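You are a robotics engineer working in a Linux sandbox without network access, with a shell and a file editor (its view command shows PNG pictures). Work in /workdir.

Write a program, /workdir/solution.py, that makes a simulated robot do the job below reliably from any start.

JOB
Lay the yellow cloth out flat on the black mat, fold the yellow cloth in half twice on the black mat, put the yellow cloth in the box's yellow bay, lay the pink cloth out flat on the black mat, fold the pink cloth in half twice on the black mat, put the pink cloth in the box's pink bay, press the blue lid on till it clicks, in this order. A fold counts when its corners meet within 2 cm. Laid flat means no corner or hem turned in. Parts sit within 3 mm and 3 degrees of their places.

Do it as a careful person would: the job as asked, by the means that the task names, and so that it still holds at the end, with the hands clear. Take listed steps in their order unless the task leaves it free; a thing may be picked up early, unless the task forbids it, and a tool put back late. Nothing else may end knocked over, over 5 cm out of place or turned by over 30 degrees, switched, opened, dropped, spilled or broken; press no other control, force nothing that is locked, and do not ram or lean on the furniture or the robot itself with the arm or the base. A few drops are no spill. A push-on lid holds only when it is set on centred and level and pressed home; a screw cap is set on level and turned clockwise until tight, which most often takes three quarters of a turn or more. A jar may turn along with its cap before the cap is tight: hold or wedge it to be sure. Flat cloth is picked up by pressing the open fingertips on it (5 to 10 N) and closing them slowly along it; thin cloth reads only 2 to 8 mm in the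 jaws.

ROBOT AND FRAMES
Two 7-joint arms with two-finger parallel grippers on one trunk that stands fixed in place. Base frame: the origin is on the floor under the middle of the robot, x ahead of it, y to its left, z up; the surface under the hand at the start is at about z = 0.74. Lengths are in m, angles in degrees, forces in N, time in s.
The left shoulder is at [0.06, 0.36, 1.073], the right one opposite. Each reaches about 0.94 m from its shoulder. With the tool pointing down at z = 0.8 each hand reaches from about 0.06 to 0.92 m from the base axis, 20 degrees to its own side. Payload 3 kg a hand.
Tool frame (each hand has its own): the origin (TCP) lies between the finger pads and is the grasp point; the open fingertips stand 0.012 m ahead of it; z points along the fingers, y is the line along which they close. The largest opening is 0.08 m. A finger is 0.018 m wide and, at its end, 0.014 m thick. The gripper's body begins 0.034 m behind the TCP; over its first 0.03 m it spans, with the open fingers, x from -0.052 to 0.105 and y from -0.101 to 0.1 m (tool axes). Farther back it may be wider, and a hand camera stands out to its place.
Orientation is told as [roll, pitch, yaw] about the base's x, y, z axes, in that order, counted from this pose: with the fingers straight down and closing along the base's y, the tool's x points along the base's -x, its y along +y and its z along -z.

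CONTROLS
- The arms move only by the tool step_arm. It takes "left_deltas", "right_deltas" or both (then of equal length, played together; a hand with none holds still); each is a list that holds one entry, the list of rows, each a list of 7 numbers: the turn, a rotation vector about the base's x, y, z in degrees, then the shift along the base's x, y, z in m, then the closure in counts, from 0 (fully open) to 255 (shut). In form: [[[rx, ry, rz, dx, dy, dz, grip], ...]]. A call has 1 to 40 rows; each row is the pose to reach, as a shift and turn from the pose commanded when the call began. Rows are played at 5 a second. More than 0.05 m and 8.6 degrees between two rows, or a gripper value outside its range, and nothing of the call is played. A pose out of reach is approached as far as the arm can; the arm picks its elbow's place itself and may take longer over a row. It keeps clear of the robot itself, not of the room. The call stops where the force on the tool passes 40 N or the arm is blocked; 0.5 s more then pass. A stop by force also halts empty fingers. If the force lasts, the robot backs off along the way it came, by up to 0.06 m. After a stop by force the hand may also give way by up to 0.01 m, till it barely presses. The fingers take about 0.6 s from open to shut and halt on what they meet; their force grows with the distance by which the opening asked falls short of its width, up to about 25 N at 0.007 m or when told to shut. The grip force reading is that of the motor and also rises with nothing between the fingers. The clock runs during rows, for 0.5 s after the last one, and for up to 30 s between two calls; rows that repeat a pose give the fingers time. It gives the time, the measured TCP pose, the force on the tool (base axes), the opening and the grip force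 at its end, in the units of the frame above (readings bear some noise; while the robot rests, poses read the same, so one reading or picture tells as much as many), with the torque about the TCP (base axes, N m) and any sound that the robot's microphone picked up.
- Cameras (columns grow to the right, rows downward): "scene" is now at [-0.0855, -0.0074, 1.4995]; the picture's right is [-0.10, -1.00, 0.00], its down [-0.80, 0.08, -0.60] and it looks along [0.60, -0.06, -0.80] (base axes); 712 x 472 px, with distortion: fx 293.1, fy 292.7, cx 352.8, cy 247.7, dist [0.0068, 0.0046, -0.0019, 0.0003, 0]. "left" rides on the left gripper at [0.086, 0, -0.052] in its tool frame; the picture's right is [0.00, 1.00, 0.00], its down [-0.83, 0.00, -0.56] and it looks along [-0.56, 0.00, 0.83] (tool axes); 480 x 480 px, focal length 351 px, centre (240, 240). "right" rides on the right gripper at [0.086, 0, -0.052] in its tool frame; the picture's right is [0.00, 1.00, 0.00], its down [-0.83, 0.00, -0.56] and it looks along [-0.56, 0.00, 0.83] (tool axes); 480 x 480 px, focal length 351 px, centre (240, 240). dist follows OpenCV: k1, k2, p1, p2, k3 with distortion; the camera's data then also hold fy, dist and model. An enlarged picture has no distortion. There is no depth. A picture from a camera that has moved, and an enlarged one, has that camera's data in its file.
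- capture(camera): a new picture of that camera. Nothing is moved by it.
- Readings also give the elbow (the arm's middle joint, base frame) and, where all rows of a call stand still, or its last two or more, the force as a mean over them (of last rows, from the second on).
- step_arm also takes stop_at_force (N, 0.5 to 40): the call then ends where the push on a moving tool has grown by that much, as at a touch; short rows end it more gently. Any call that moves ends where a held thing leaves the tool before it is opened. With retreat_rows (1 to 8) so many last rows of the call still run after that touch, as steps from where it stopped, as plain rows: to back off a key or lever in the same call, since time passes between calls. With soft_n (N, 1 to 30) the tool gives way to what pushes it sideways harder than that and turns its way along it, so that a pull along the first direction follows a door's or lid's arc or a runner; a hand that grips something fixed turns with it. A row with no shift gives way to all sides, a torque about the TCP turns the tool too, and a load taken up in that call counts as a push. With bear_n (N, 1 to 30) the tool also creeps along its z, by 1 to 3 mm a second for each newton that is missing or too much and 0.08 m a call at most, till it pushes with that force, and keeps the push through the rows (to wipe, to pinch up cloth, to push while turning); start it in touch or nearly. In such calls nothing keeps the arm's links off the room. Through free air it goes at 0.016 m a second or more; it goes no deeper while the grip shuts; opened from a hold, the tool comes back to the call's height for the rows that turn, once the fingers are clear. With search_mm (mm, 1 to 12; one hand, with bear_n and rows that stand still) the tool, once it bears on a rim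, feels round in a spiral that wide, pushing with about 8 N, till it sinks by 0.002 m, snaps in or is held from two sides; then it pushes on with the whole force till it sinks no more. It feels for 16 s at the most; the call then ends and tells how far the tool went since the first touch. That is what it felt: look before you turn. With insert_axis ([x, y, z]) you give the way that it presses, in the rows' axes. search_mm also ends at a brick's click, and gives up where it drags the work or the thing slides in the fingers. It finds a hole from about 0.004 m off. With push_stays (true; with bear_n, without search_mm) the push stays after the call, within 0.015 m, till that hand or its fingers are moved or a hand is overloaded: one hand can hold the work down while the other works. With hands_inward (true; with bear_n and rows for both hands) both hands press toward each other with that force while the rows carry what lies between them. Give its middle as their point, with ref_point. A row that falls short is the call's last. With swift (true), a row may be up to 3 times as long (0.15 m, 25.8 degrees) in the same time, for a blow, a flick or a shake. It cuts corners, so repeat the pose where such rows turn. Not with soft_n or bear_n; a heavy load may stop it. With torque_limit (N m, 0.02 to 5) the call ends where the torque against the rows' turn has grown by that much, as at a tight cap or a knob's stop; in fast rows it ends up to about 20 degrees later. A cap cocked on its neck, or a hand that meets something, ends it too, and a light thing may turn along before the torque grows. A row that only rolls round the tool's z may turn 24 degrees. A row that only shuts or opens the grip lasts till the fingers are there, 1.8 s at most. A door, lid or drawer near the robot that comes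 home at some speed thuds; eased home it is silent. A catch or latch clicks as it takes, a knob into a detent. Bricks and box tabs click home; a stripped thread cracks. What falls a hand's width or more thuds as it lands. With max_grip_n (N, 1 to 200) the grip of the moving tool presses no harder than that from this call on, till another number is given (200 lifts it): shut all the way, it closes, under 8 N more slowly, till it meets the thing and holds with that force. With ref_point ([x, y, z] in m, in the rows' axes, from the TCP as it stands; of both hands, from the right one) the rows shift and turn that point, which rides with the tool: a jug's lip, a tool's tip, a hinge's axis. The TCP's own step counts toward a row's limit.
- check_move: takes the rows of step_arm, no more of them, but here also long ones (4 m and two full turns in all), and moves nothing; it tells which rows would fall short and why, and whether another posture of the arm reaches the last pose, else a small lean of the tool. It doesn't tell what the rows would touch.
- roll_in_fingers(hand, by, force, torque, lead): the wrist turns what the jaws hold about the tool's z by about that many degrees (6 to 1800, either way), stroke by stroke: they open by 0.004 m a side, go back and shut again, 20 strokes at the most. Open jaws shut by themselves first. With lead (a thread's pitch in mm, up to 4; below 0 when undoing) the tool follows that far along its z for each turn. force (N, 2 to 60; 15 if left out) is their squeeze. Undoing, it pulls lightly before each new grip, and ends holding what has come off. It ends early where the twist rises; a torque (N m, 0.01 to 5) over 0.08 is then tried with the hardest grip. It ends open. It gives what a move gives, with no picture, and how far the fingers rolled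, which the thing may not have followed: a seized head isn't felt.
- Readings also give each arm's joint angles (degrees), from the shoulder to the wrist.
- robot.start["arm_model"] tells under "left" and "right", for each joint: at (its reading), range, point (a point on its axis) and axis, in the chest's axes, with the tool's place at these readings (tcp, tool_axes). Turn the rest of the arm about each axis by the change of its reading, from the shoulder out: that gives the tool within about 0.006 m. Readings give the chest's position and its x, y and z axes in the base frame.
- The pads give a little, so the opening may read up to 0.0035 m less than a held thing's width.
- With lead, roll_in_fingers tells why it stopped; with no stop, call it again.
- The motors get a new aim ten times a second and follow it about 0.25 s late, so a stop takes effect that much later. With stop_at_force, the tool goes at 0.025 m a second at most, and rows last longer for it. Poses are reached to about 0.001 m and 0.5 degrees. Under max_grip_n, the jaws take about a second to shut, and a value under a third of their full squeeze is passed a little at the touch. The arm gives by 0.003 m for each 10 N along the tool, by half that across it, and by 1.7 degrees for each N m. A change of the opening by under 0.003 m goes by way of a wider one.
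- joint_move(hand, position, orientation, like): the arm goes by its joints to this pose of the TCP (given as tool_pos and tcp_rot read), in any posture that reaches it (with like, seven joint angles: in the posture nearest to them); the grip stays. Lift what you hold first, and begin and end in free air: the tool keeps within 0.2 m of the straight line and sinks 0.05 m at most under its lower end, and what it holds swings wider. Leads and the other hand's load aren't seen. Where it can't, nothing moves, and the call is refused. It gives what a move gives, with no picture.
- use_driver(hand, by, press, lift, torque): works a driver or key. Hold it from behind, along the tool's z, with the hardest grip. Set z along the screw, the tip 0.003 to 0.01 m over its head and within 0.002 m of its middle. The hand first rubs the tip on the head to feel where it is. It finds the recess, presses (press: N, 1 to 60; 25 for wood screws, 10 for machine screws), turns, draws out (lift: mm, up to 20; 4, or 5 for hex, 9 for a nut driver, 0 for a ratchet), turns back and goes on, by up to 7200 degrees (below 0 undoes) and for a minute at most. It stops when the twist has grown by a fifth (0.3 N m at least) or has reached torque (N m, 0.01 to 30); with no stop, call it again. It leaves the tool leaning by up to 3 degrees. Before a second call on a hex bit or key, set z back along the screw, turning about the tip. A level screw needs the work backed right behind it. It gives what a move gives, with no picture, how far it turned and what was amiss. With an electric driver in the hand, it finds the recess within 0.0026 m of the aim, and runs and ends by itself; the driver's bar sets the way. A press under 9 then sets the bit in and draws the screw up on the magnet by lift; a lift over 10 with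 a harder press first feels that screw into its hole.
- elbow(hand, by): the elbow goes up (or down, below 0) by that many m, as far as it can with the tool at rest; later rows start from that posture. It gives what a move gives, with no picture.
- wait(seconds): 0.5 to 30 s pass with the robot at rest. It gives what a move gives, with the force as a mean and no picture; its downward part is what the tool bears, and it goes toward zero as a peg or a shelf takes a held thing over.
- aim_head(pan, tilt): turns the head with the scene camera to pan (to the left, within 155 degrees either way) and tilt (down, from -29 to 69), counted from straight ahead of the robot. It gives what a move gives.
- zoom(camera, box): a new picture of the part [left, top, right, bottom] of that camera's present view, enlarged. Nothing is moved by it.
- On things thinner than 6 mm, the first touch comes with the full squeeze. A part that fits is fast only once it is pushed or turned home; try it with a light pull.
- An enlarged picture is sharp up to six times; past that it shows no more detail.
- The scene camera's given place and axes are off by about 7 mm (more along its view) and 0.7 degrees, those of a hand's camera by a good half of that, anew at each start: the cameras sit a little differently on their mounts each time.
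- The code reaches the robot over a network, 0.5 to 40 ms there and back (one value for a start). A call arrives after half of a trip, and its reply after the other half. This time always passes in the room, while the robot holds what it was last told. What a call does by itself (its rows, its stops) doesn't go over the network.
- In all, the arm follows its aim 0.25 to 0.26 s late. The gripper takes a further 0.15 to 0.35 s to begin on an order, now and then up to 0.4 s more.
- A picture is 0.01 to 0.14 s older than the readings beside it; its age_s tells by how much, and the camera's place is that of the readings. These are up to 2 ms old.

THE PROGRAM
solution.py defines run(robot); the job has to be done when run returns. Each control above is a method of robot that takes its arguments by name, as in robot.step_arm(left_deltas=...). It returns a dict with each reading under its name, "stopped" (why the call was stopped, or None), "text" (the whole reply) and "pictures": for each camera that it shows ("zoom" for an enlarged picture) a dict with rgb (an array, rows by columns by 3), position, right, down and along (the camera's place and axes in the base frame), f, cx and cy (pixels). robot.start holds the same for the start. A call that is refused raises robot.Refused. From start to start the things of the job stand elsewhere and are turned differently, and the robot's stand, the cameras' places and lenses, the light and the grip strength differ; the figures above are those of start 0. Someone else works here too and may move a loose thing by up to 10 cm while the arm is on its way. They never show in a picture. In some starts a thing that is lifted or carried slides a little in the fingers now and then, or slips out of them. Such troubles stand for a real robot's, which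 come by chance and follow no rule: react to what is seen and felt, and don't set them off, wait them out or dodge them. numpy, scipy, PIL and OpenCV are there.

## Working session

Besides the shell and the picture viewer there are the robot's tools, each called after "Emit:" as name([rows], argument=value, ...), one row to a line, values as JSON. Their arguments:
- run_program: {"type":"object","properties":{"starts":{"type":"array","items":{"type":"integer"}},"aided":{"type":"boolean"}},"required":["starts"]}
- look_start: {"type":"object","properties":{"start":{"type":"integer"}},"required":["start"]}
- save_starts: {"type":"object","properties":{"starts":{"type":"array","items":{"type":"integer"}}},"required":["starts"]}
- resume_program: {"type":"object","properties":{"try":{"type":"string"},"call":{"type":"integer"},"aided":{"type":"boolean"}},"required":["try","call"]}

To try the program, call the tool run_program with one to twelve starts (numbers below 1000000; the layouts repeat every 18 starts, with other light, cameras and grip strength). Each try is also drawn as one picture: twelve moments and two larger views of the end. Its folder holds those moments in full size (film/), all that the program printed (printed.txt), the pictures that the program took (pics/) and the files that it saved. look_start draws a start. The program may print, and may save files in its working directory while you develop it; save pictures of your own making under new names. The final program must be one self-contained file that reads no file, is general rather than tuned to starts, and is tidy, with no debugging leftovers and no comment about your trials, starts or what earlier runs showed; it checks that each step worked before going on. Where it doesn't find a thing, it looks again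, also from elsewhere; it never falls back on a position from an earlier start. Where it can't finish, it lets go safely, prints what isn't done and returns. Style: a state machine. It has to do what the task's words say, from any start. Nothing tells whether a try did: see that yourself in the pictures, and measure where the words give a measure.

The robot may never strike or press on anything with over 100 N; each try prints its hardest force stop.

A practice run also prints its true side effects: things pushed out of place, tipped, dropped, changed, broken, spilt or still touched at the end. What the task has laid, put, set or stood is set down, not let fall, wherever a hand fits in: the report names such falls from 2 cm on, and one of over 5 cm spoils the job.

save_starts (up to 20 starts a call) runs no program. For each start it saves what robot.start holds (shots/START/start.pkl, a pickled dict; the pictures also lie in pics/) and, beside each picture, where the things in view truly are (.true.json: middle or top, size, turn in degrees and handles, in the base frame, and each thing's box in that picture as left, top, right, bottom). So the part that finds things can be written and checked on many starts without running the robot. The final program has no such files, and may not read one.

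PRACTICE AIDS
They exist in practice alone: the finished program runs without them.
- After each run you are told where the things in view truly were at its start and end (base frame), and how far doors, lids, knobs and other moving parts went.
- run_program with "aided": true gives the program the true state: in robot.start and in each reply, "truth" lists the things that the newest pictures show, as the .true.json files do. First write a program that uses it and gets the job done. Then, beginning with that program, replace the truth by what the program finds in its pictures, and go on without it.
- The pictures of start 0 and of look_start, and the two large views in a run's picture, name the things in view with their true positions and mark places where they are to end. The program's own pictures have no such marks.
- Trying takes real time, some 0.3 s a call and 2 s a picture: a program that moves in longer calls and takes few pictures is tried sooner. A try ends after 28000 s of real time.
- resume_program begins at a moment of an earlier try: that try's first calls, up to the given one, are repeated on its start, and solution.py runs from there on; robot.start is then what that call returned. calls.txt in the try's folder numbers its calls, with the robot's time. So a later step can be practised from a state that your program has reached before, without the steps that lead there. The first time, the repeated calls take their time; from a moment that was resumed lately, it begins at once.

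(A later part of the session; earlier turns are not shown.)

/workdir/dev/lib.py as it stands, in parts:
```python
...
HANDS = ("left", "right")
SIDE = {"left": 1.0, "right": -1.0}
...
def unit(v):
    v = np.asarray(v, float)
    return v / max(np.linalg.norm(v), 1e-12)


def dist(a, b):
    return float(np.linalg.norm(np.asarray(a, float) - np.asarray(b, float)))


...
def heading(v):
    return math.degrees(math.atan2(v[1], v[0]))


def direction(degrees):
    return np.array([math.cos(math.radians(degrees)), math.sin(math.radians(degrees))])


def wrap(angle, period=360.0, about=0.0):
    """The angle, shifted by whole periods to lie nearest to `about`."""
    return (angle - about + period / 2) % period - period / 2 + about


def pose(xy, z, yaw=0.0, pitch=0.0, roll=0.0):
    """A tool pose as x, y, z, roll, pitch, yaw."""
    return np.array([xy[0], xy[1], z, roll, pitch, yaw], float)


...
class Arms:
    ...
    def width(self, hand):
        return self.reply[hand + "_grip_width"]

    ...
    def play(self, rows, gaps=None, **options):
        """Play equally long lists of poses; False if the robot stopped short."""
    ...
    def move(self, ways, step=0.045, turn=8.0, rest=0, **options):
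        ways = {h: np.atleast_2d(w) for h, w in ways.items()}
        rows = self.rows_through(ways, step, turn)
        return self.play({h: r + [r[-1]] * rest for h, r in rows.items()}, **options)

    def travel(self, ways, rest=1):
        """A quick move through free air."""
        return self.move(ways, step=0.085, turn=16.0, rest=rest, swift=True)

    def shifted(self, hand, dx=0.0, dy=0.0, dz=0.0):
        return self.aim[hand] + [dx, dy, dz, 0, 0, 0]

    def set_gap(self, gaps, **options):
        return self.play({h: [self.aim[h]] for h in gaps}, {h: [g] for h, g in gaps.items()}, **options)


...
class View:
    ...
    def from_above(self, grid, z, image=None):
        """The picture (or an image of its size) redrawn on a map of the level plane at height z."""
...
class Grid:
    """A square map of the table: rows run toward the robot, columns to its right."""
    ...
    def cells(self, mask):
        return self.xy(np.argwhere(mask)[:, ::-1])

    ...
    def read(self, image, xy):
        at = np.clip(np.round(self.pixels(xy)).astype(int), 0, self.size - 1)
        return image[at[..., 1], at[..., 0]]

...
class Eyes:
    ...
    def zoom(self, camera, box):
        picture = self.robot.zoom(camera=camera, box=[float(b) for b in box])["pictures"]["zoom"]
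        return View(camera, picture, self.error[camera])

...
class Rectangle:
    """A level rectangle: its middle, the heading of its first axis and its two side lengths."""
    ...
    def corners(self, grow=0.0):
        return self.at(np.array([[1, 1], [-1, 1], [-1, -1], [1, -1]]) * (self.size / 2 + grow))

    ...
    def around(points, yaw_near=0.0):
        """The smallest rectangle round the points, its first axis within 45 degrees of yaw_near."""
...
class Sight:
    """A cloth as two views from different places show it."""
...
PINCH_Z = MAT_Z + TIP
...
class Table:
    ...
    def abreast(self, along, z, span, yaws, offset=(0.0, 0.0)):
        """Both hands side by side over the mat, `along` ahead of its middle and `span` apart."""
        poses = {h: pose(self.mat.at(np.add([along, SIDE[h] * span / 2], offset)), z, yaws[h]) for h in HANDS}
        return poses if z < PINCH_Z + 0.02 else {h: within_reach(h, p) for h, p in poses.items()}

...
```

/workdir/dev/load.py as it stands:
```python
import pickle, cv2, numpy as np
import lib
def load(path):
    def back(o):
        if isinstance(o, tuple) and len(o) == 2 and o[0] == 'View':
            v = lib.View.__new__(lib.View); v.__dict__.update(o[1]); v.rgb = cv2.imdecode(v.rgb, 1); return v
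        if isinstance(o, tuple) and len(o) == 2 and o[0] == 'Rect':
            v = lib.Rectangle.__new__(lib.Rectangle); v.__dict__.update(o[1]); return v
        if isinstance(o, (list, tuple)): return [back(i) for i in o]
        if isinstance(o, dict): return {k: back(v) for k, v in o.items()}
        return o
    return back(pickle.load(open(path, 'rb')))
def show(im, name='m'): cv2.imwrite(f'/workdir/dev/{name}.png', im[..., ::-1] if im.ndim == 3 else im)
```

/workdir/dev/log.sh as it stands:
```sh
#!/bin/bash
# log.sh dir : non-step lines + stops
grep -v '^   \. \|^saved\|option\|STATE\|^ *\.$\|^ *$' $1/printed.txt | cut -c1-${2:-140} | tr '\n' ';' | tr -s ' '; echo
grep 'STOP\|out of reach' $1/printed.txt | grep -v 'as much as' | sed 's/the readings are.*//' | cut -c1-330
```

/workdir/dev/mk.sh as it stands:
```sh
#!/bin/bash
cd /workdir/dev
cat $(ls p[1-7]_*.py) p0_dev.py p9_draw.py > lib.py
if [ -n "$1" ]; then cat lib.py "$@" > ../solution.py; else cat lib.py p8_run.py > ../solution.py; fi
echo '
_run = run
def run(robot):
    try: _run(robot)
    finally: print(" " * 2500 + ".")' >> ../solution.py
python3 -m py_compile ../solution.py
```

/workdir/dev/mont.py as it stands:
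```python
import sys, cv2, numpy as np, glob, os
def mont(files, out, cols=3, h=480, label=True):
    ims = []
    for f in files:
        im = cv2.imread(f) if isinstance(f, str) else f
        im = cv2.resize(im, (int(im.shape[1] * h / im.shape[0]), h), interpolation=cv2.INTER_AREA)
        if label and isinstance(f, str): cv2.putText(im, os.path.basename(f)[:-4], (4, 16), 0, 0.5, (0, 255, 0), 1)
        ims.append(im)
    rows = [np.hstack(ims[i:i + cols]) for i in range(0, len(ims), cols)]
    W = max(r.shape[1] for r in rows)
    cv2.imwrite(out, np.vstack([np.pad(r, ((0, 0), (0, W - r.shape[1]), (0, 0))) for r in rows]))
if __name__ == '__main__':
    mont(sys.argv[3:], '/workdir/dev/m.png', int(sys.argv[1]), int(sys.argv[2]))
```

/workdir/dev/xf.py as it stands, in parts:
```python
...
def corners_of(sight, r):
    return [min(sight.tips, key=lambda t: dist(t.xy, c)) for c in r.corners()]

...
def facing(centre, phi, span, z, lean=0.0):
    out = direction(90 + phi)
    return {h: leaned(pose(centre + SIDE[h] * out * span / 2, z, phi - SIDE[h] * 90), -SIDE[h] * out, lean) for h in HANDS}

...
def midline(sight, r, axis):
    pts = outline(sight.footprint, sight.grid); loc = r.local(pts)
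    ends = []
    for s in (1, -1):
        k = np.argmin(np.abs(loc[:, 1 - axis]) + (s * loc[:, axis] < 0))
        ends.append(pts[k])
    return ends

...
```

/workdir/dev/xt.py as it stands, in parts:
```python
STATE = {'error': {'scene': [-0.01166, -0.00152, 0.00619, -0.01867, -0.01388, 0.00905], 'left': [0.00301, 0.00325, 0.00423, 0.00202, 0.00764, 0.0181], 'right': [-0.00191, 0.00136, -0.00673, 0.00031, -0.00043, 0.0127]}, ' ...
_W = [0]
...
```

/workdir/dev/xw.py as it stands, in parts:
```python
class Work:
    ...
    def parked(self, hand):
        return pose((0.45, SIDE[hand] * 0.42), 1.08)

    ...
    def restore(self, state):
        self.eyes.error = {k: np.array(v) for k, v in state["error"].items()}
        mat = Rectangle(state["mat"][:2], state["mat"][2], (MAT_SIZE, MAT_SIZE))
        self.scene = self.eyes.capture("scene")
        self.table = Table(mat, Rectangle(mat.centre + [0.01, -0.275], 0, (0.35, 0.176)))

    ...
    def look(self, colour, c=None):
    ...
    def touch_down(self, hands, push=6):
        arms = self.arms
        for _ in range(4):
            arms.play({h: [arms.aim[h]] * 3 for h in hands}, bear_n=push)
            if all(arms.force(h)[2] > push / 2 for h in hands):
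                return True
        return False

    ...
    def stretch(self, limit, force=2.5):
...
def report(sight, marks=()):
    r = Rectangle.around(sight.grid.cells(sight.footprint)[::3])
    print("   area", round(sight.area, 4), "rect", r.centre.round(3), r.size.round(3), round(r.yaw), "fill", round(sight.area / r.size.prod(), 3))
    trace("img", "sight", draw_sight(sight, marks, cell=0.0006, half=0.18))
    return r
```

View /workdir/dev/m.png

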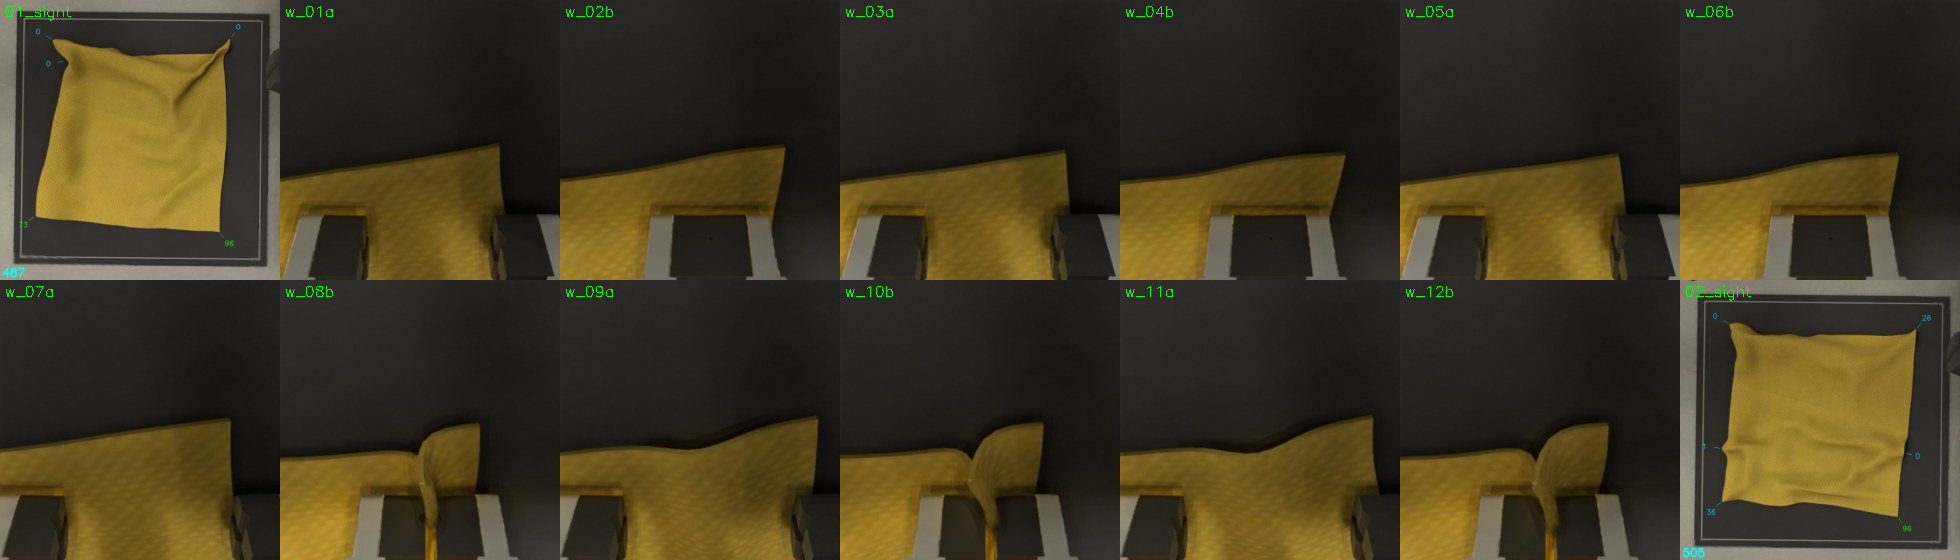

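```bash
cd /workdir/dev; cat > xh.py <<'EOF'
def own(w, h, n):
    _W[0] += 1
    cv2.imwrite("w_%02d%s.jpg" % (_W[0], n), w.eyes.zoom(h, [100, 140, 380, 420]).rgb[..., ::-1])

def pinch2(w, poses, gap=0.042, push=5):
    arms = w.arms
    for h in poses: arms.gap[h] = gap
    ways = {h: [p + [0, 0, 0.075, 0, 0, 0]] for h, p in poses.items()}
    for h in HANDS:
        if h not in poses: ways[h] = [w.parked(h)]
    arms.travel(ways, rest=0)
    arms.play({h: [p + [0, 0, dz, 0, 0, 0] for dz in (0.045, 0.024, 0.012, 0.005)] for h, p in poses.items()})
    w.touch_down(poses, push)
    for _ in range(4):
        if arms.play({h: [arms.aim[h]] for h in poses}, {h: [0.0] for h in poses}, bear_n=push): break
    print("   widths", [arms.width(h) for h in poses])
EOF
cat > e15.py <<'EOF'
def relay2(w, s, a, b, way, psi, gap, side_in, hem_in, push, wide, back=0.0):
    arms, table = w.arms, w.table
    a, b = sorted((a.xy, b.xy), key=lambda p: -p[1]); u = unit(a - b); phi = wrap(heading(u) - 90); go = way * direction(phi)
    yaws = {h: -SIDE[h] * (psi if way < 0 else 180 - psi) for h in HANDS}
    pinches = {h: pose(c - SIDE[h] * u * side_in - go * hem_in, PINCH_Z, phi + yaws[h]) for h, c in zip(HANDS, (a, b))}
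    pinch2(w, pinches, gap)
    span = dist(pinches["left"][:2], pinches["right"][:2]) - 0.004
    way = -way if phi > 200 else way
    up = table.abreast(-0.19 * way, 1.02, span, yaws)
    arms.move({h: [arms.shifted(h, dz=0.1), up[h]] for h in HANDS})
    span = min((w.stretch(0.25, 1.5) or span) - 0.004, 0.26)
    end = 0.12 - hem_in - 0.01
    seq = [table.abreast(-0.18 * way, 0.995, span, yaws), table.abreast((end - 0.01 + back) * way, PINCH_Z + 0.018 + back, span, yaws), table.abreast(end * way, PINCH_Z + 0.005, span, yaws)]
    arms.move({h: [q[h] for q in seq] for h in HANDS})
    w.touch_down(HANDS, push)
    for h in HANDS: own(w, h, "a")
    arms.play({h: [arms.aim[h]] for h in HANDS}, {h: [wide] for h in HANDS}, bear_n=push)
    for h in HANDS: own(w, h, "b")
    arms.move({h: [arms.shifted(h, dz=0.015), arms.shifted(h, dz=0.09)] for h in HANDS})

def run(robot):
    w = Work(robot); w.restore(STATE); w.wholes = {}; arms = w.arms
    way = -1
    for args in ((60, 0.042, 0.022, 0.028, 4, 0.046), (90, 0.042, 0.012, 0.03, 4, 0.046, 0.015), (60, 0.042, 0.022, 0.028, 4, 0.06)):
        s = w.look("yellow"); r = report(s); cs = corners_of(s, r)
        a, b = (cs[1], cs[2]) if way < 0 else (cs[0], cs[3])
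        relay2(w, s, a, b, way, *args); way = -way
    s = w.look("yellow"); r = report(s)
EOF
./mk.sh xw.py xf.py xs.py xt.py xh.py e15.py; sed -i 's/mont(sys.argv\[3:\], /mont([f for f in sys.argv[3:] if os.path.exists(f)], /' mont.py
```

```text
(no output)
```

Emit:
resume_program(try="010_start5", call=72)

```text
start 5: the program ran to its end; ended at 182 s after 88 calls; force stops 0; side effects: none; picture: runs/020_start5/film.png
truly, at the start (base frame, m): yellow cloth middle [0.465, 0.298, 0.761]; black mat top [0.545, 0.02, 0.742], turned -90.0 degrees; box's yellow bay top [0.467, -0.255, 0.744], turned -90.0 degrees; pink cloth middle [0.687, 0.281, 0.758]; box's pink bay top [0.642, -0.255, 0.744], turned -90.0 degrees; blue lid middle [0.563, -0.49, 0.757], turned 86.0 degrees; grey wipe box middle [0.555, -0.255, 0.76], turned -90.0 degrees
truly, at the end (base frame, m): yellow cloth middle [0.557, 0.021, 0.747]; black mat top [0.545, 0.02, 0.742], turned -90.0 degrees; box's yellow bay top [0.467, -0.255, 0.744], turned -90.0 degrees; pink cloth middle [0.687, 0.281, 0.758]; box's pink bay top [0.642, -0.255, 0.744], turned -90.0 degrees; blue lid middle [0.563, -0.49, 0.757], turned 86.0 degrees; grey wipe box middle [0.555, -0.255, 0.76], turned -90.0 degrees
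                                                                                                                                                                                                                                                                                                                                                                                                                                                                                                                                                                                                                                                                                                                                                                                                                                                                                                                                                                                                                                                                                                                                                                                                                                                                                                                                                                                                                                                                                                                                                                                                                                                                                                                                                                                                                                                                                                                                                                                                                                                                                                                                                                                                                                                                                                                                                                                                                                                                                                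                                                                                                  .
```

```bash
cd /workdir/dev; R=../runs/020_start5; ./log.sh $R 400; python3 mont.py 5 380 $R/w_0[1-4]*.jpg $R/02_sight.jpg $R/w_0[5-8]*.jpg $R/03_sight.jpg $R/w_09*.jpg $R/w_1*.jpg $R/04_sight.jpg
```

```text
 area 0.0488 rect [0.552 0.023] [0.244 0.229] -4 fill 0.873; widths [0.002, 0.0024]; span 0.18270273670637777 True; area 0.053 rect [0.559 0.028] [0.241 0.245] -2 fill 0.899; widths [0.007, 0.009]; span 0.22041533521967113 True; area 0.051 rect [0.543 0.034] [0.234 0.252] -4 fill 0.868; widths [0.0021, 0.0019]; span 0.20110201391333704 True; area 0.0553 rect [0.559 0.022] [0.243 0.255] -2 fill 0.892;
```

View /workdir/dev/m.png

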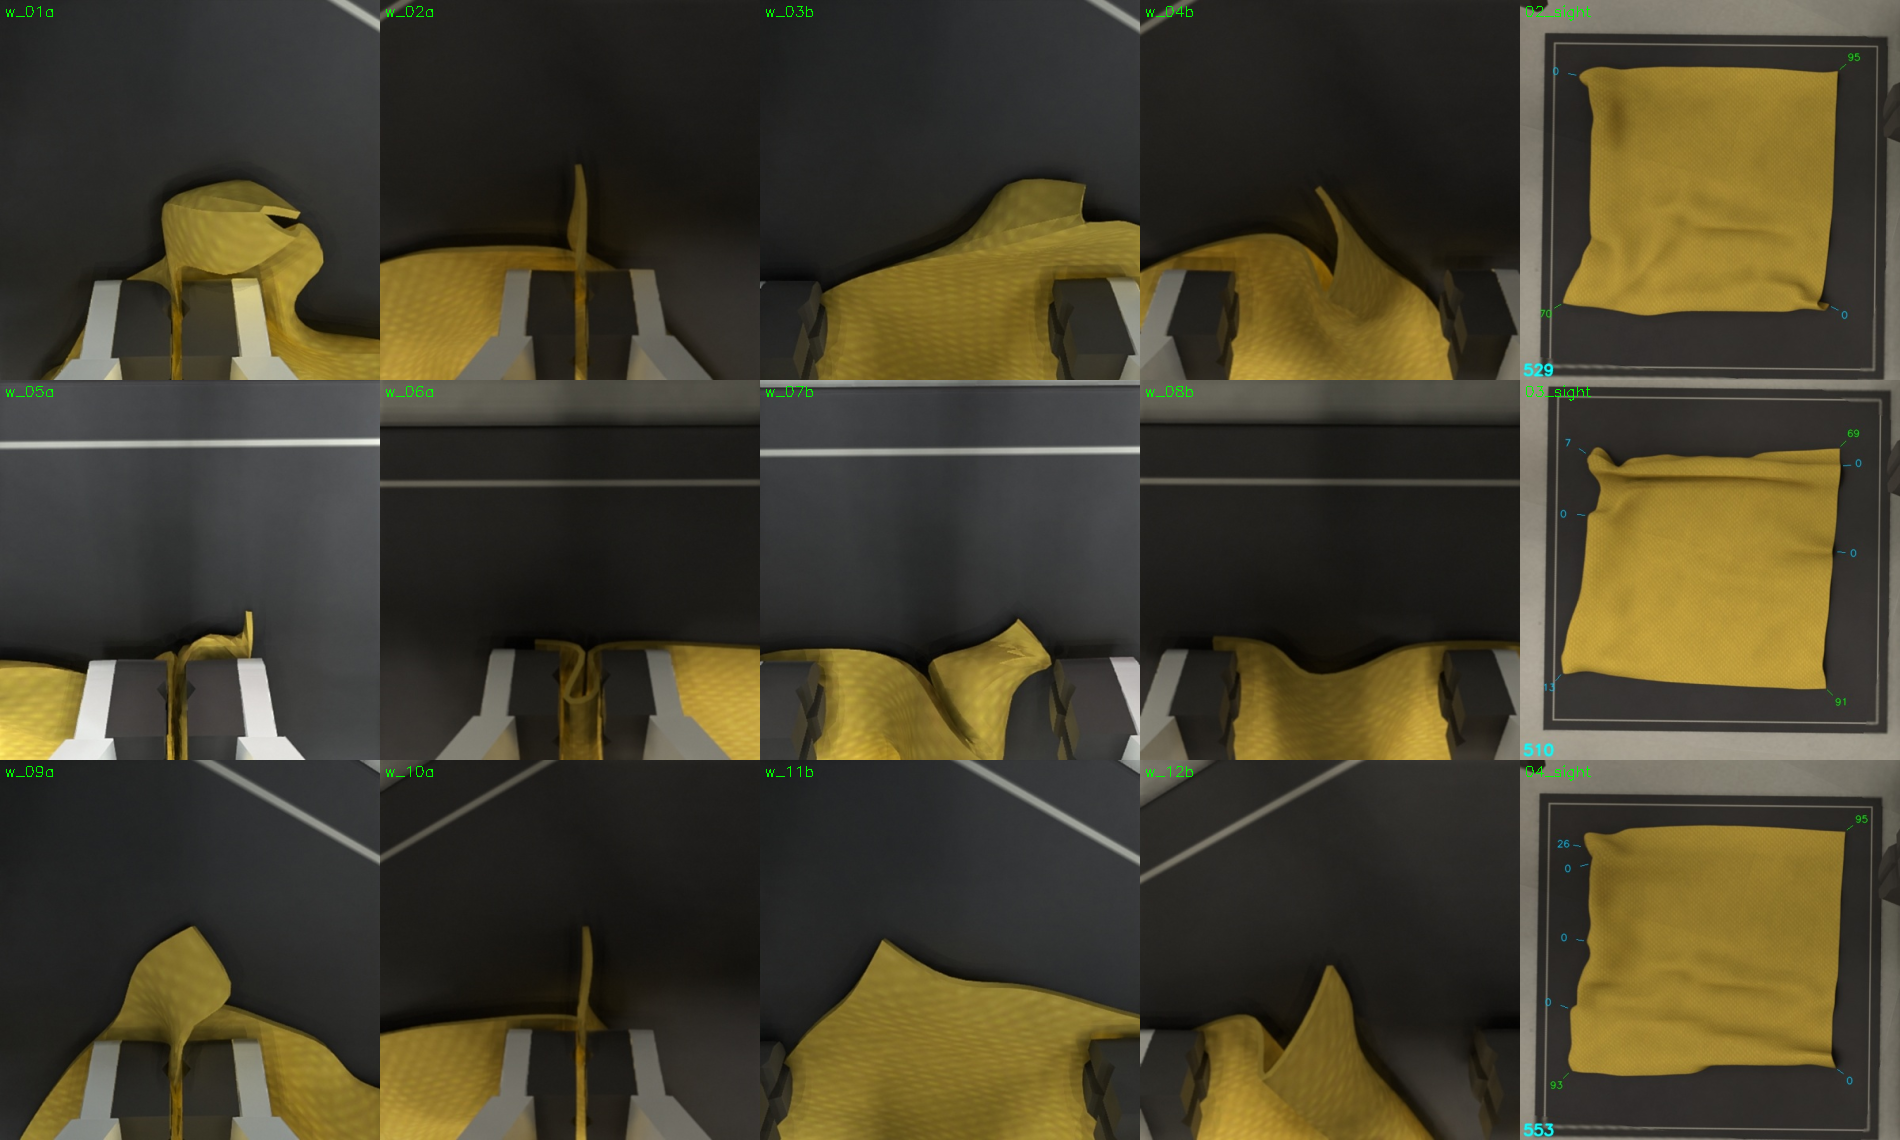

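```bash
cd /workdir/dev; grep -B3 -A8 'widths \[0.007' ../runs/020_start5/printed.txt | cut -c1-175; python3 - <<'EOF'
from load import *
from lib import *
from mont import mont
ims=[]
for n in (2,3,4):
    d=load(f'../runs/020_start5/0{n}_sight.pkl'); s=Sight(d['views'],d['colour'])
    r=Rectangle.around(s.grid.cells(s.footprint)[::3])
    for c in r.corners()[[0,2]]:
        g=Grid(c+(r.centre-c)*0.15,0.04,0.0002)
        ims.append(np.vstack([v.from_above(g,0.75) for v in s.views])[...,::-1])
mont(ims,'m.png',6,640)
EOF
```

```text
   . t=133.5 L [0.635, 0.129, 0.757] [0, 0, -88] F[0, -1, 0] w0.0420 g0 R [0.642, -0.087, 0.758] [0, 0, 91] F[1, 0, 0] w0.0421 g0  
   . t=134.6 L [0.636, 0.129, 0.757] [0, 0, -88] F[-1, 1, 6] w0.0421 g0 R [0.642, -0.087, 0.756] [0, 0, 91] F[-3, -2, 6] w0.0421 g0 {'bear_n': 5} 
   . t=140.1 L [0.636, 0.128, 0.758] [0, 0, -88] F[1, 0, 5] w0.0070 g22 R [0.642, -0.087, 0.756] [0, 0, 92] F[-2, 1, 6] w0.0090 g29 {'bear_n': 5} 
   widths [0.007, 0.009]
   . t=143.5 L [0.358, 0.129, 1.017] [0, 0, -90] F[0, 0, 0] w0.0035 g6 R [0.355, -0.084, 1.018] [0, 0, 90] F[0, 0, 0] w0.0090 g29  
   . t=144.6 L [0.359, 0.133, 1.017] [0, 0, -90] F[0, -1, -1] w0.0035 g7 R [0.356, -0.088, 1.018] [0, 0, 90] F[1, 1, 1] w0.0090 g28 {'stop_at_force': 1.5} STOP:stopped in row 
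   span 0.22041533521967113 True
   . t=147.8 L [0.627, 0.127, 0.763] [0, 0, -90] F[0, 1, 8] w0.0036 g8 R [0.622, -0.088, 0.759] [0, 0, 90] F[2, 0, 0] w0.0088 g28  
   . t=148.9 L [0.626, 0.127, 0.764] [0, 0, -90] F[1, 1, 4] w0.0036 g7 R [0.622, -0.088, 0.756] [0, 0, 90] F[0, -1, 4] w0.0087 g29 {'bear_n': 4} 
   . t=150.3 L [0.626, 0.128, 0.762] [0, 0, -90] F[-1, 0, 0] w0.0464 g0 R [0.623, -0.088, 0.756] [0, 0, 90] F[1, 0, 4] w0.0453 g0 {'bear_n': 4} 
   . t=152.2 L [0.626, 0.128, 0.852] [0, 0, -90] F[0, 1, 0] w0.0464 g0 R [0.622, -0.088, 0.844] [0, 0, 90] F[-1, -1, 0] w0.0456 g0  
   . t=154.5 L [0.566, 0.138, 1.035] [-25, 33, 0] F[0, 0, -1] w0.0799 g0 R [0.566, -0.097, 1.034] [24, 33, 0] F[0, 0, 1] w0.0798 g0 {'swift': True} 
```

View /workdir/dev/m.png

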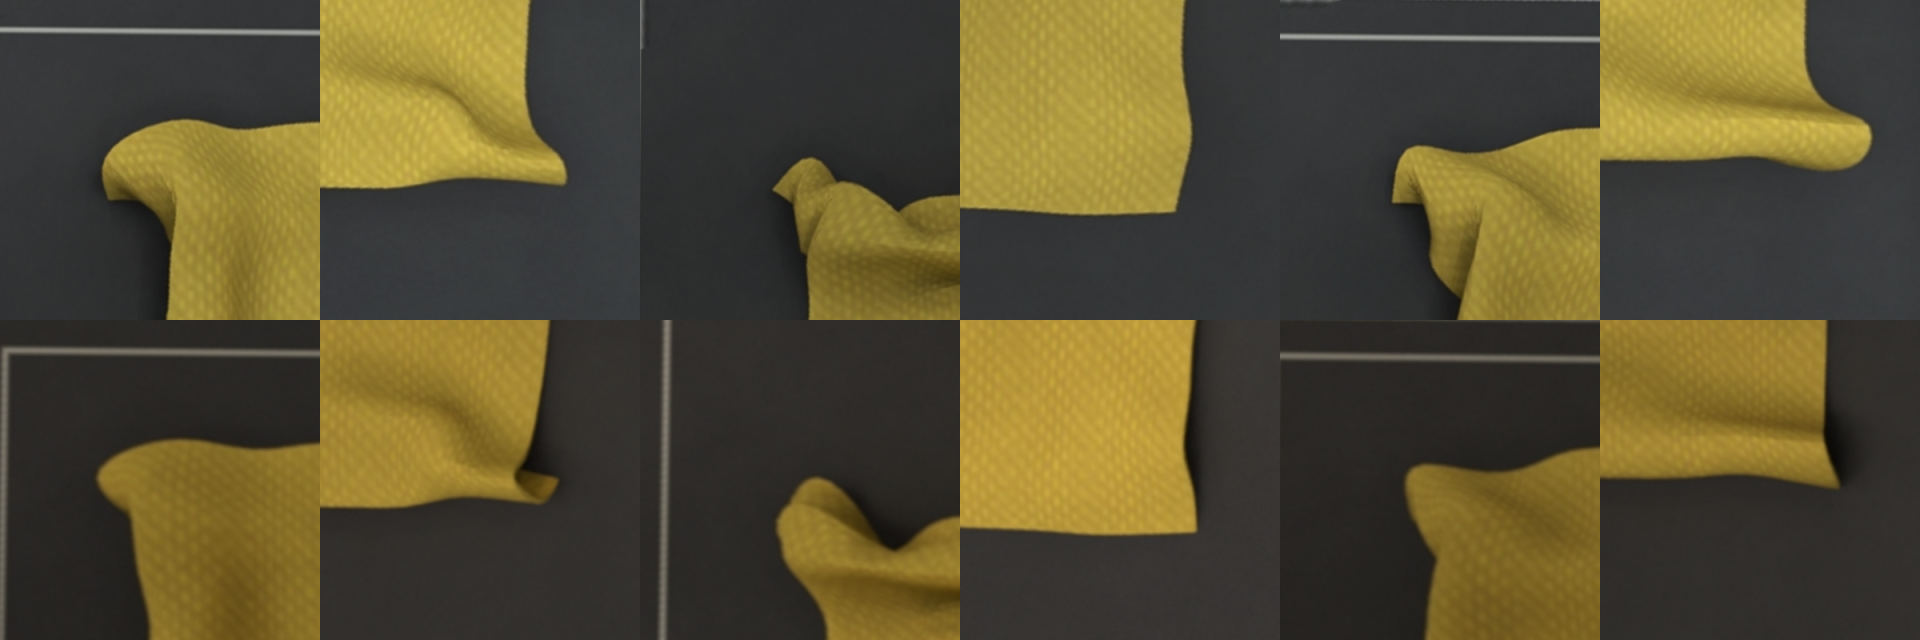

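```bash
cd /workdir/dev; python3 - <<'EOF'
s=open('xh.py').read()
s=s.replace("def pinch2(w, poses, gap=0.042, push=5):","def pinch2(w, poses, gap=0.042, push=5, shut=(0.003, 0.003)):").replace("{h: [0.0] for h in poses}","{h: [g] for h, g in zip(poses, shut)}")
s=s.replace('''    print("   widths", [arms.width(h) for h in poses])''','''    grip(w)

def grip(w):
    print("   widths", [(w.arms.width(h), w.arms.reply[h + "_grip_force"]) for h in HANDS], round(w.arms.reply["time_s"], 1))''')
open('xh.py','w').write(s)
s=open('e15.py').read()
s=s.replace("push, wide, back=0.0):","push, wide, shut, back=0.0):").replace("pinch2(w, pinches, gap)","pinch2(w, pinches, gap, 5, shut)")
s=s.replace("    span = min((w.stretch","    grip(w)\n    span = min((w.stretch").replace("    w.touch_down(HANDS, push)","    grip(w)\n    w.touch_down(HANDS, push)")
s=s.replace("((60, 0.042, 0.022, 0.028, 4, 0.046), (90, 0.042, 0.012, 0.03, 4, 0.046, 0.015), (60, 0.042, 0.022, 0.028, 4, 0.06))","((60, 0.042, 0.022, 0.028, 4, 0.048, (0.0028, 0.0034)), (60, 0.042, 0.022, 0.028, 4, 0.048, (0.0038, 0.0031)))").replace("; way = -way\n","\n")
open('e15.py','w').write(s)
EOF
./mk.sh xw.py xf.py xs.py xt.py xh.py e15.py
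```

```text
(no output)
```

Emit:
resume_program(try="010_start5", call=72)

```text
start 5: the program crashed; ended at 131 s after 36 calls; force stops 0; side effects: none; picture: runs/021_start5/film.png
truly, at the start (base frame, m): yellow cloth middle [0.465, 0.298, 0.761]; black mat top [0.545, 0.02, 0.742], turned -90.0 degrees; box's yellow bay top [0.467, -0.255, 0.744], turned -90.0 degrees; pink cloth middle [0.687, 0.281, 0.758]; box's pink bay top [0.642, -0.255, 0.744], turned -90.0 degrees; blue lid middle [0.563, -0.49, 0.757], turned 86.0 degrees; grey wipe box middle [0.555, -0.255, 0.76], turned -90.0 degrees
truly, at the end (base frame, m): yellow cloth middle [0.595, 0.066, 0.75]; black mat top [0.545, 0.02, 0.742], turned -90.0 degrees; box's yellow bay top [0.467, -0.255, 0.744], turned -90.0 degrees; pink cloth middle [0.687, 0.281, 0.758]; box's pink bay top [0.642, -0.255, 0.744], turned -90.0 degrees; blue lid middle [0.563, -0.49, 0.757], turned 86.0 degrees; grey wipe box middle [0.555, -0.255, 0.76], turned -90.0 degrees
                                                                                                                                                                                                                                                                                                                                                                                                                                                                                                                                                                                                                                                                                                                                                                                                                                                                                                                                                                                                                                                                                                                                                                                                                                                                                                                .
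Traceback (most recent call last):
  File "solution.py", line 1229, in run
    try: _run(robot)
         ~~~~^^^^^^^
  File "solution.py", line 1224, in run
    relay2(w, s, a, b, way, *args)
    ~~~~~~^^^^^^^^^^^^^^^^^^^^^^^^
  File "solution.py", line 1201, in relay2
    pinch2(w, pinches, gap, 5, shut)
    ~~~~~~^^^^^^^^^^^^^^^^^^^^^^^^^^
  File "solution.py", line 1188, in pinch2
    arms.play({h: [p + [0, 0, dz, 0, 0, 0] for dz in (0.045, 0.024, 0.012, 0.005)] for h, p in poses.items()})
    ~~~~~~~~~^^^^^^^^^^^^^^^^^^^^^^^^^^^^^^^^^^^^^^^^^^^^^^^^^^^^^^^^^^^^^^^^^^^^^^^^^^^^^^^^^^^^^^^^^^^^^^^^^
  File "solution.py", line 130, in play
    self.reply = self.robot.step_arm(**deltas, **options)
                 ~~~~~~~~~~~~~~~~~~~^^^^^^^^^^^^^^^^^^^^^
Refused: row 1 steps farther than a row can; nothing moved
```

```bash
cd /workdir/dev; R=../runs/021_start5; ./log.sh $R 400; python3 mont.py 5 380 $R/w_0[1-4]*.jpg $R/02_sight.jpg $R/w_0[5-8]*.jpg $R/03_sight.jpg $R/w_09*.jpg $R/w_1*.jpg $R/04_sight.jpg
```

```text
   . t=131.2 L [0.518, 0.165, 0.931] [-14, 16, 12] F[-4, 17, 6] w0.0419 g0 R [0.528, 0.021, 0.934] [14, 18, 65] F[5, -16, -6] w0.0421 g0 {'swift': True}  right hand out of reach, approached as far as the arm can: row 5 (row 5: the arm would meet the other arm; short by 0.014 m and 6.0 degrees)
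```

View /workdir/dev/m.png

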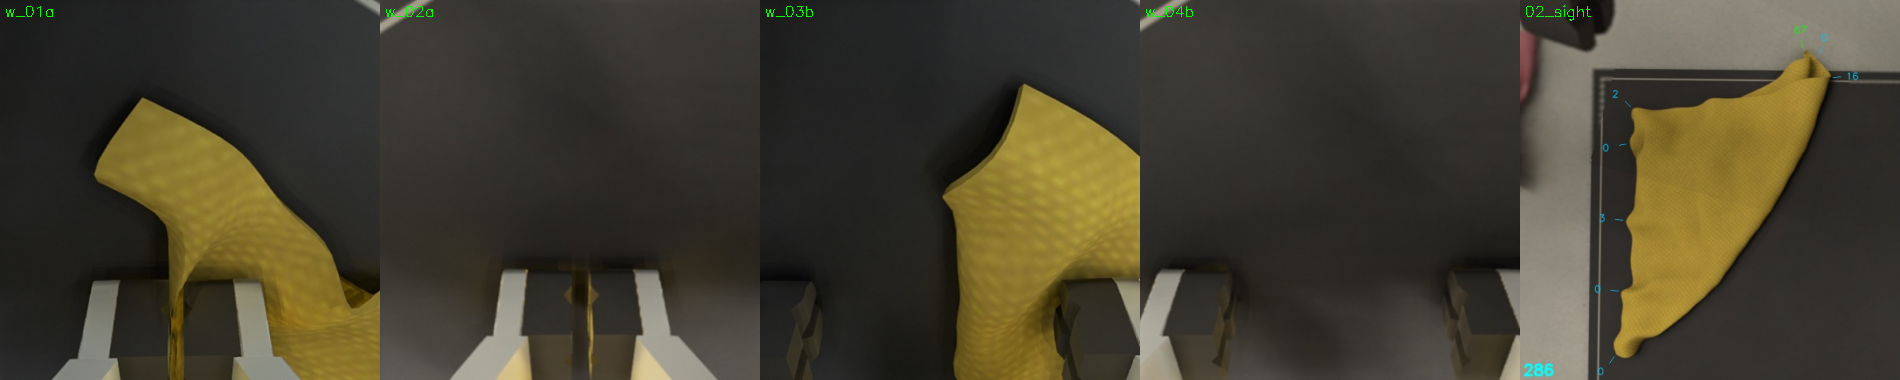

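```bash
cd /workdir/dev; cat > e17.py <<'EOF'
def run(robot):
    w = Work(robot); w.restore(STATE); w.wholes = {}; arms = w.arms
    s = w.look("yellow"); r = report(s); cs = corners_of(s, r)
    for shut in (0.0025, 0.0019, 0.0013, 0.0006):
        arms.set_gap({h: 0.04 for h in HANDS}); arms.set_gap({h: shut for h in HANDS}); print("EMPTY", shut); grip(w)
    ends = sorted(midline(s, r, 1), key=lambda p: -p[1])
    poses = facing((ends[0] + ends[1]) / 2, wrap(heading(ends[0] - ends[1]) - 90), dist(*ends) - 0.03, PINCH_Z)
    arms.gap = {h: 0.044 for h in HANDS}
    arms.travel({h: p + [0, 0, 0.05, 0, 0, 0] for h, p in poses.items()})
    for shut, opt in ((0.0025, {}), (0.0019, {}), (0.0013, {}), (0.0006, {}), (0.0013, dict(max_grip_n=6)), (0.0, dict(max_grip_n=6)), (0.0, dict(max_grip_n=10))):
        arms.move({h: [p + [0, 0, dz, 0, 0, 0] for dz in (0.012, 0.004)] for h, p in poses.items()})
        w.touch_down(HANDS, 5); print("CLOTH", shut, opt, round(arms.reply["time_s"], 1))
        arms.play({h: [arms.aim[h]] for h in poses}, {h: [shut] for h in poses}, bear_n=5, **opt); grip(w)
        arms.move({h: arms.shifted(h, dz=0.04) for h in HANDS}); grip(w)
        for h in HANDS: own(w, h, "a")
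        arms.move({h: arms.shifted(h, dz=-0.037) for h in HANDS}); w.touch_down(HANDS, 4)
        arms.play({h: [arms.aim[h]] for h in HANDS}, {h: [0.044] for h in HANDS}, bear_n=4)
        arms.move({h: arms.shifted(h, dz=0.02) for h in HANDS})
    s = w.look("yellow"); r = report(s)
EOF
./mk.sh xw.py xf.py xs.py xt.py xh.py e17.py
```

```text
(no output)
```

Emit:
resume_program(try="010_start5", call=72)

```text
start 5: the program ran to its end; ended at 203 s after 99 calls; force stops 0; side effects: none; picture: runs/022_start5/film.png
truly, at the start (base frame, m): yellow cloth middle [0.465, 0.298, 0.761]; black mat top [0.545, 0.02, 0.742], turned -90.0 degrees; box's yellow bay top [0.467, -0.255, 0.744], turned -90.0 degrees; pink cloth middle [0.687, 0.281, 0.758]; box's pink bay top [0.642, -0.255, 0.744], turned -90.0 degrees; blue lid middle [0.563, -0.49, 0.757], turned 86.0 degrees; grey wipe box middle [0.555, -0.255, 0.76], turned -90.0 degrees
truly, at the end (base frame, m): yellow cloth middle [0.566, 0.029, 0.754]; black mat top [0.545, 0.02, 0.742], turned -90.0 degrees; box's yellow bay top [0.467, -0.255, 0.744], turned -90.0 degrees; pink cloth middle [0.687, 0.281, 0.758]; box's pink bay top [0.642, -0.255, 0.744], turned -90.0 degrees; blue lid middle [0.563, -0.49, 0.757], turned 86.0 degrees; grey wipe box middle [0.555, -0.255, 0.76], turned -90.0 degrees
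                                                                                                                                                                                                                                                                                                                                                                                                                                                                                                                                                                                                                                                                                                                                                                                                                                                                                                                                                                                                                                                                                                                                                                                                                                                                                                                                                                                                                                                                                                                                                                                                                                                                                                                                                                                                                                                                                                                                                                                                                                                                                                                                                                                                                                                                                                                                                                                                                                                                                                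                                                                                                  .
```

```bash
cd /workdir/dev; R=../runs/022_start5; ./log.sh $R 400 | sed 's/CLOTH/\nCLOTH/g'; python3 mont.py 8 245 $R/w_*.jpg $R/02_sight.jpg
```

```text
 area 0.0488 rect [0.552 0.023] [0.244 0.229] -4 fill 0.873;EMPTY 0.0025; widths [(0.0037, 0.0), (0.0018, 0.0)] 104.8;EMPTY 0.0019; widths [(0.0027, 0.0), (0.0016, 0.0)] 107.2;EMPTY 0.0013; widths [(0.0, 33.3), (0.0, 29.6)] 109.6;EMPTY 0.0006; widths [(0.0, 32.9), (0.0, 33.4)] 112.2;
CLOTH 0.0025 {} 116.3; widths [(0.0037, 5.3), (0.0025, 9.4)] 118.9; widths [(0.0027, 1.2), (0.0033, 0.7)] 119.9;
CLOTH 0.0019 {} 127.1; widths [(0.0034, 20.5), (0.0027, 4.8)] 129.2; widths [(0.0031, 20.6), (0.0027, 5.2)] 130.1;
CLOTH 0.0013 {} 136.2; widths [(0.0069, 21.0), (0.0073, 6.7)] 141.7; widths [(0.0068, 21.1), (0.0028, 42.9)] 142.9;
CLOTH 0.0006 {} 153.8; widths [(0.0033, 42.6), (0.0026, 43.5)] 156.9; widths [(0.0032, 43.0), (0.0026, 42.6)] 157.8;
CLOTH 0.0013 {'max_grip_n': 6} 165.5; widths [(0.0042, 8.2), (0.003, 25.9)] 169.6; widths [(0.0041, 7.6), (0.0033, 6.7)] 170.8;
CLOTH 0.0 {'max_grip_n': 6} 178.7; widths [(0.0033, 22.5), (0.003, 6.7)] 183.5; widths [(0.0042, 6.3), (0.0029, 5.7)] 184.7;
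CLOTH 0.0 {'max_grip_n': 10} 191.7; widths [(0.0102, 10.8), (0.0112, 9.8)] 195.2; widths [(0.0101, 10.3), (0.0049, 9.3)] 196.4; area 0.0153 rect [0.583 0.027] [0.099 0.27 ] 0 fill 0.576;
   . t=118.9 L [0.556, 0.104, 0.757] [0, 0, -94] F[1, 0, 1] w0.0037 g5 R [0.544, -0.074, 0.756] [0, 0, 86] F[0, 0, 1] w0.0025 g9 {'bear_n': 5} STOP:stopped in row 1 (left hand): the held thing left the tool; the commanded pose is now the measured one
   . t=119.9 L [0.558, 0.104, 0.794] [0, 0, -94] F[0, 0, 0] w0.0027 g1 R [0.546, -0.073, 0.793] [0, 0, 86] F[0, 0, 1] w0.0033 g1  STOP:stopped in row 1 (right hand): the held thing left the tool; the commanded pose is now the measured one
```

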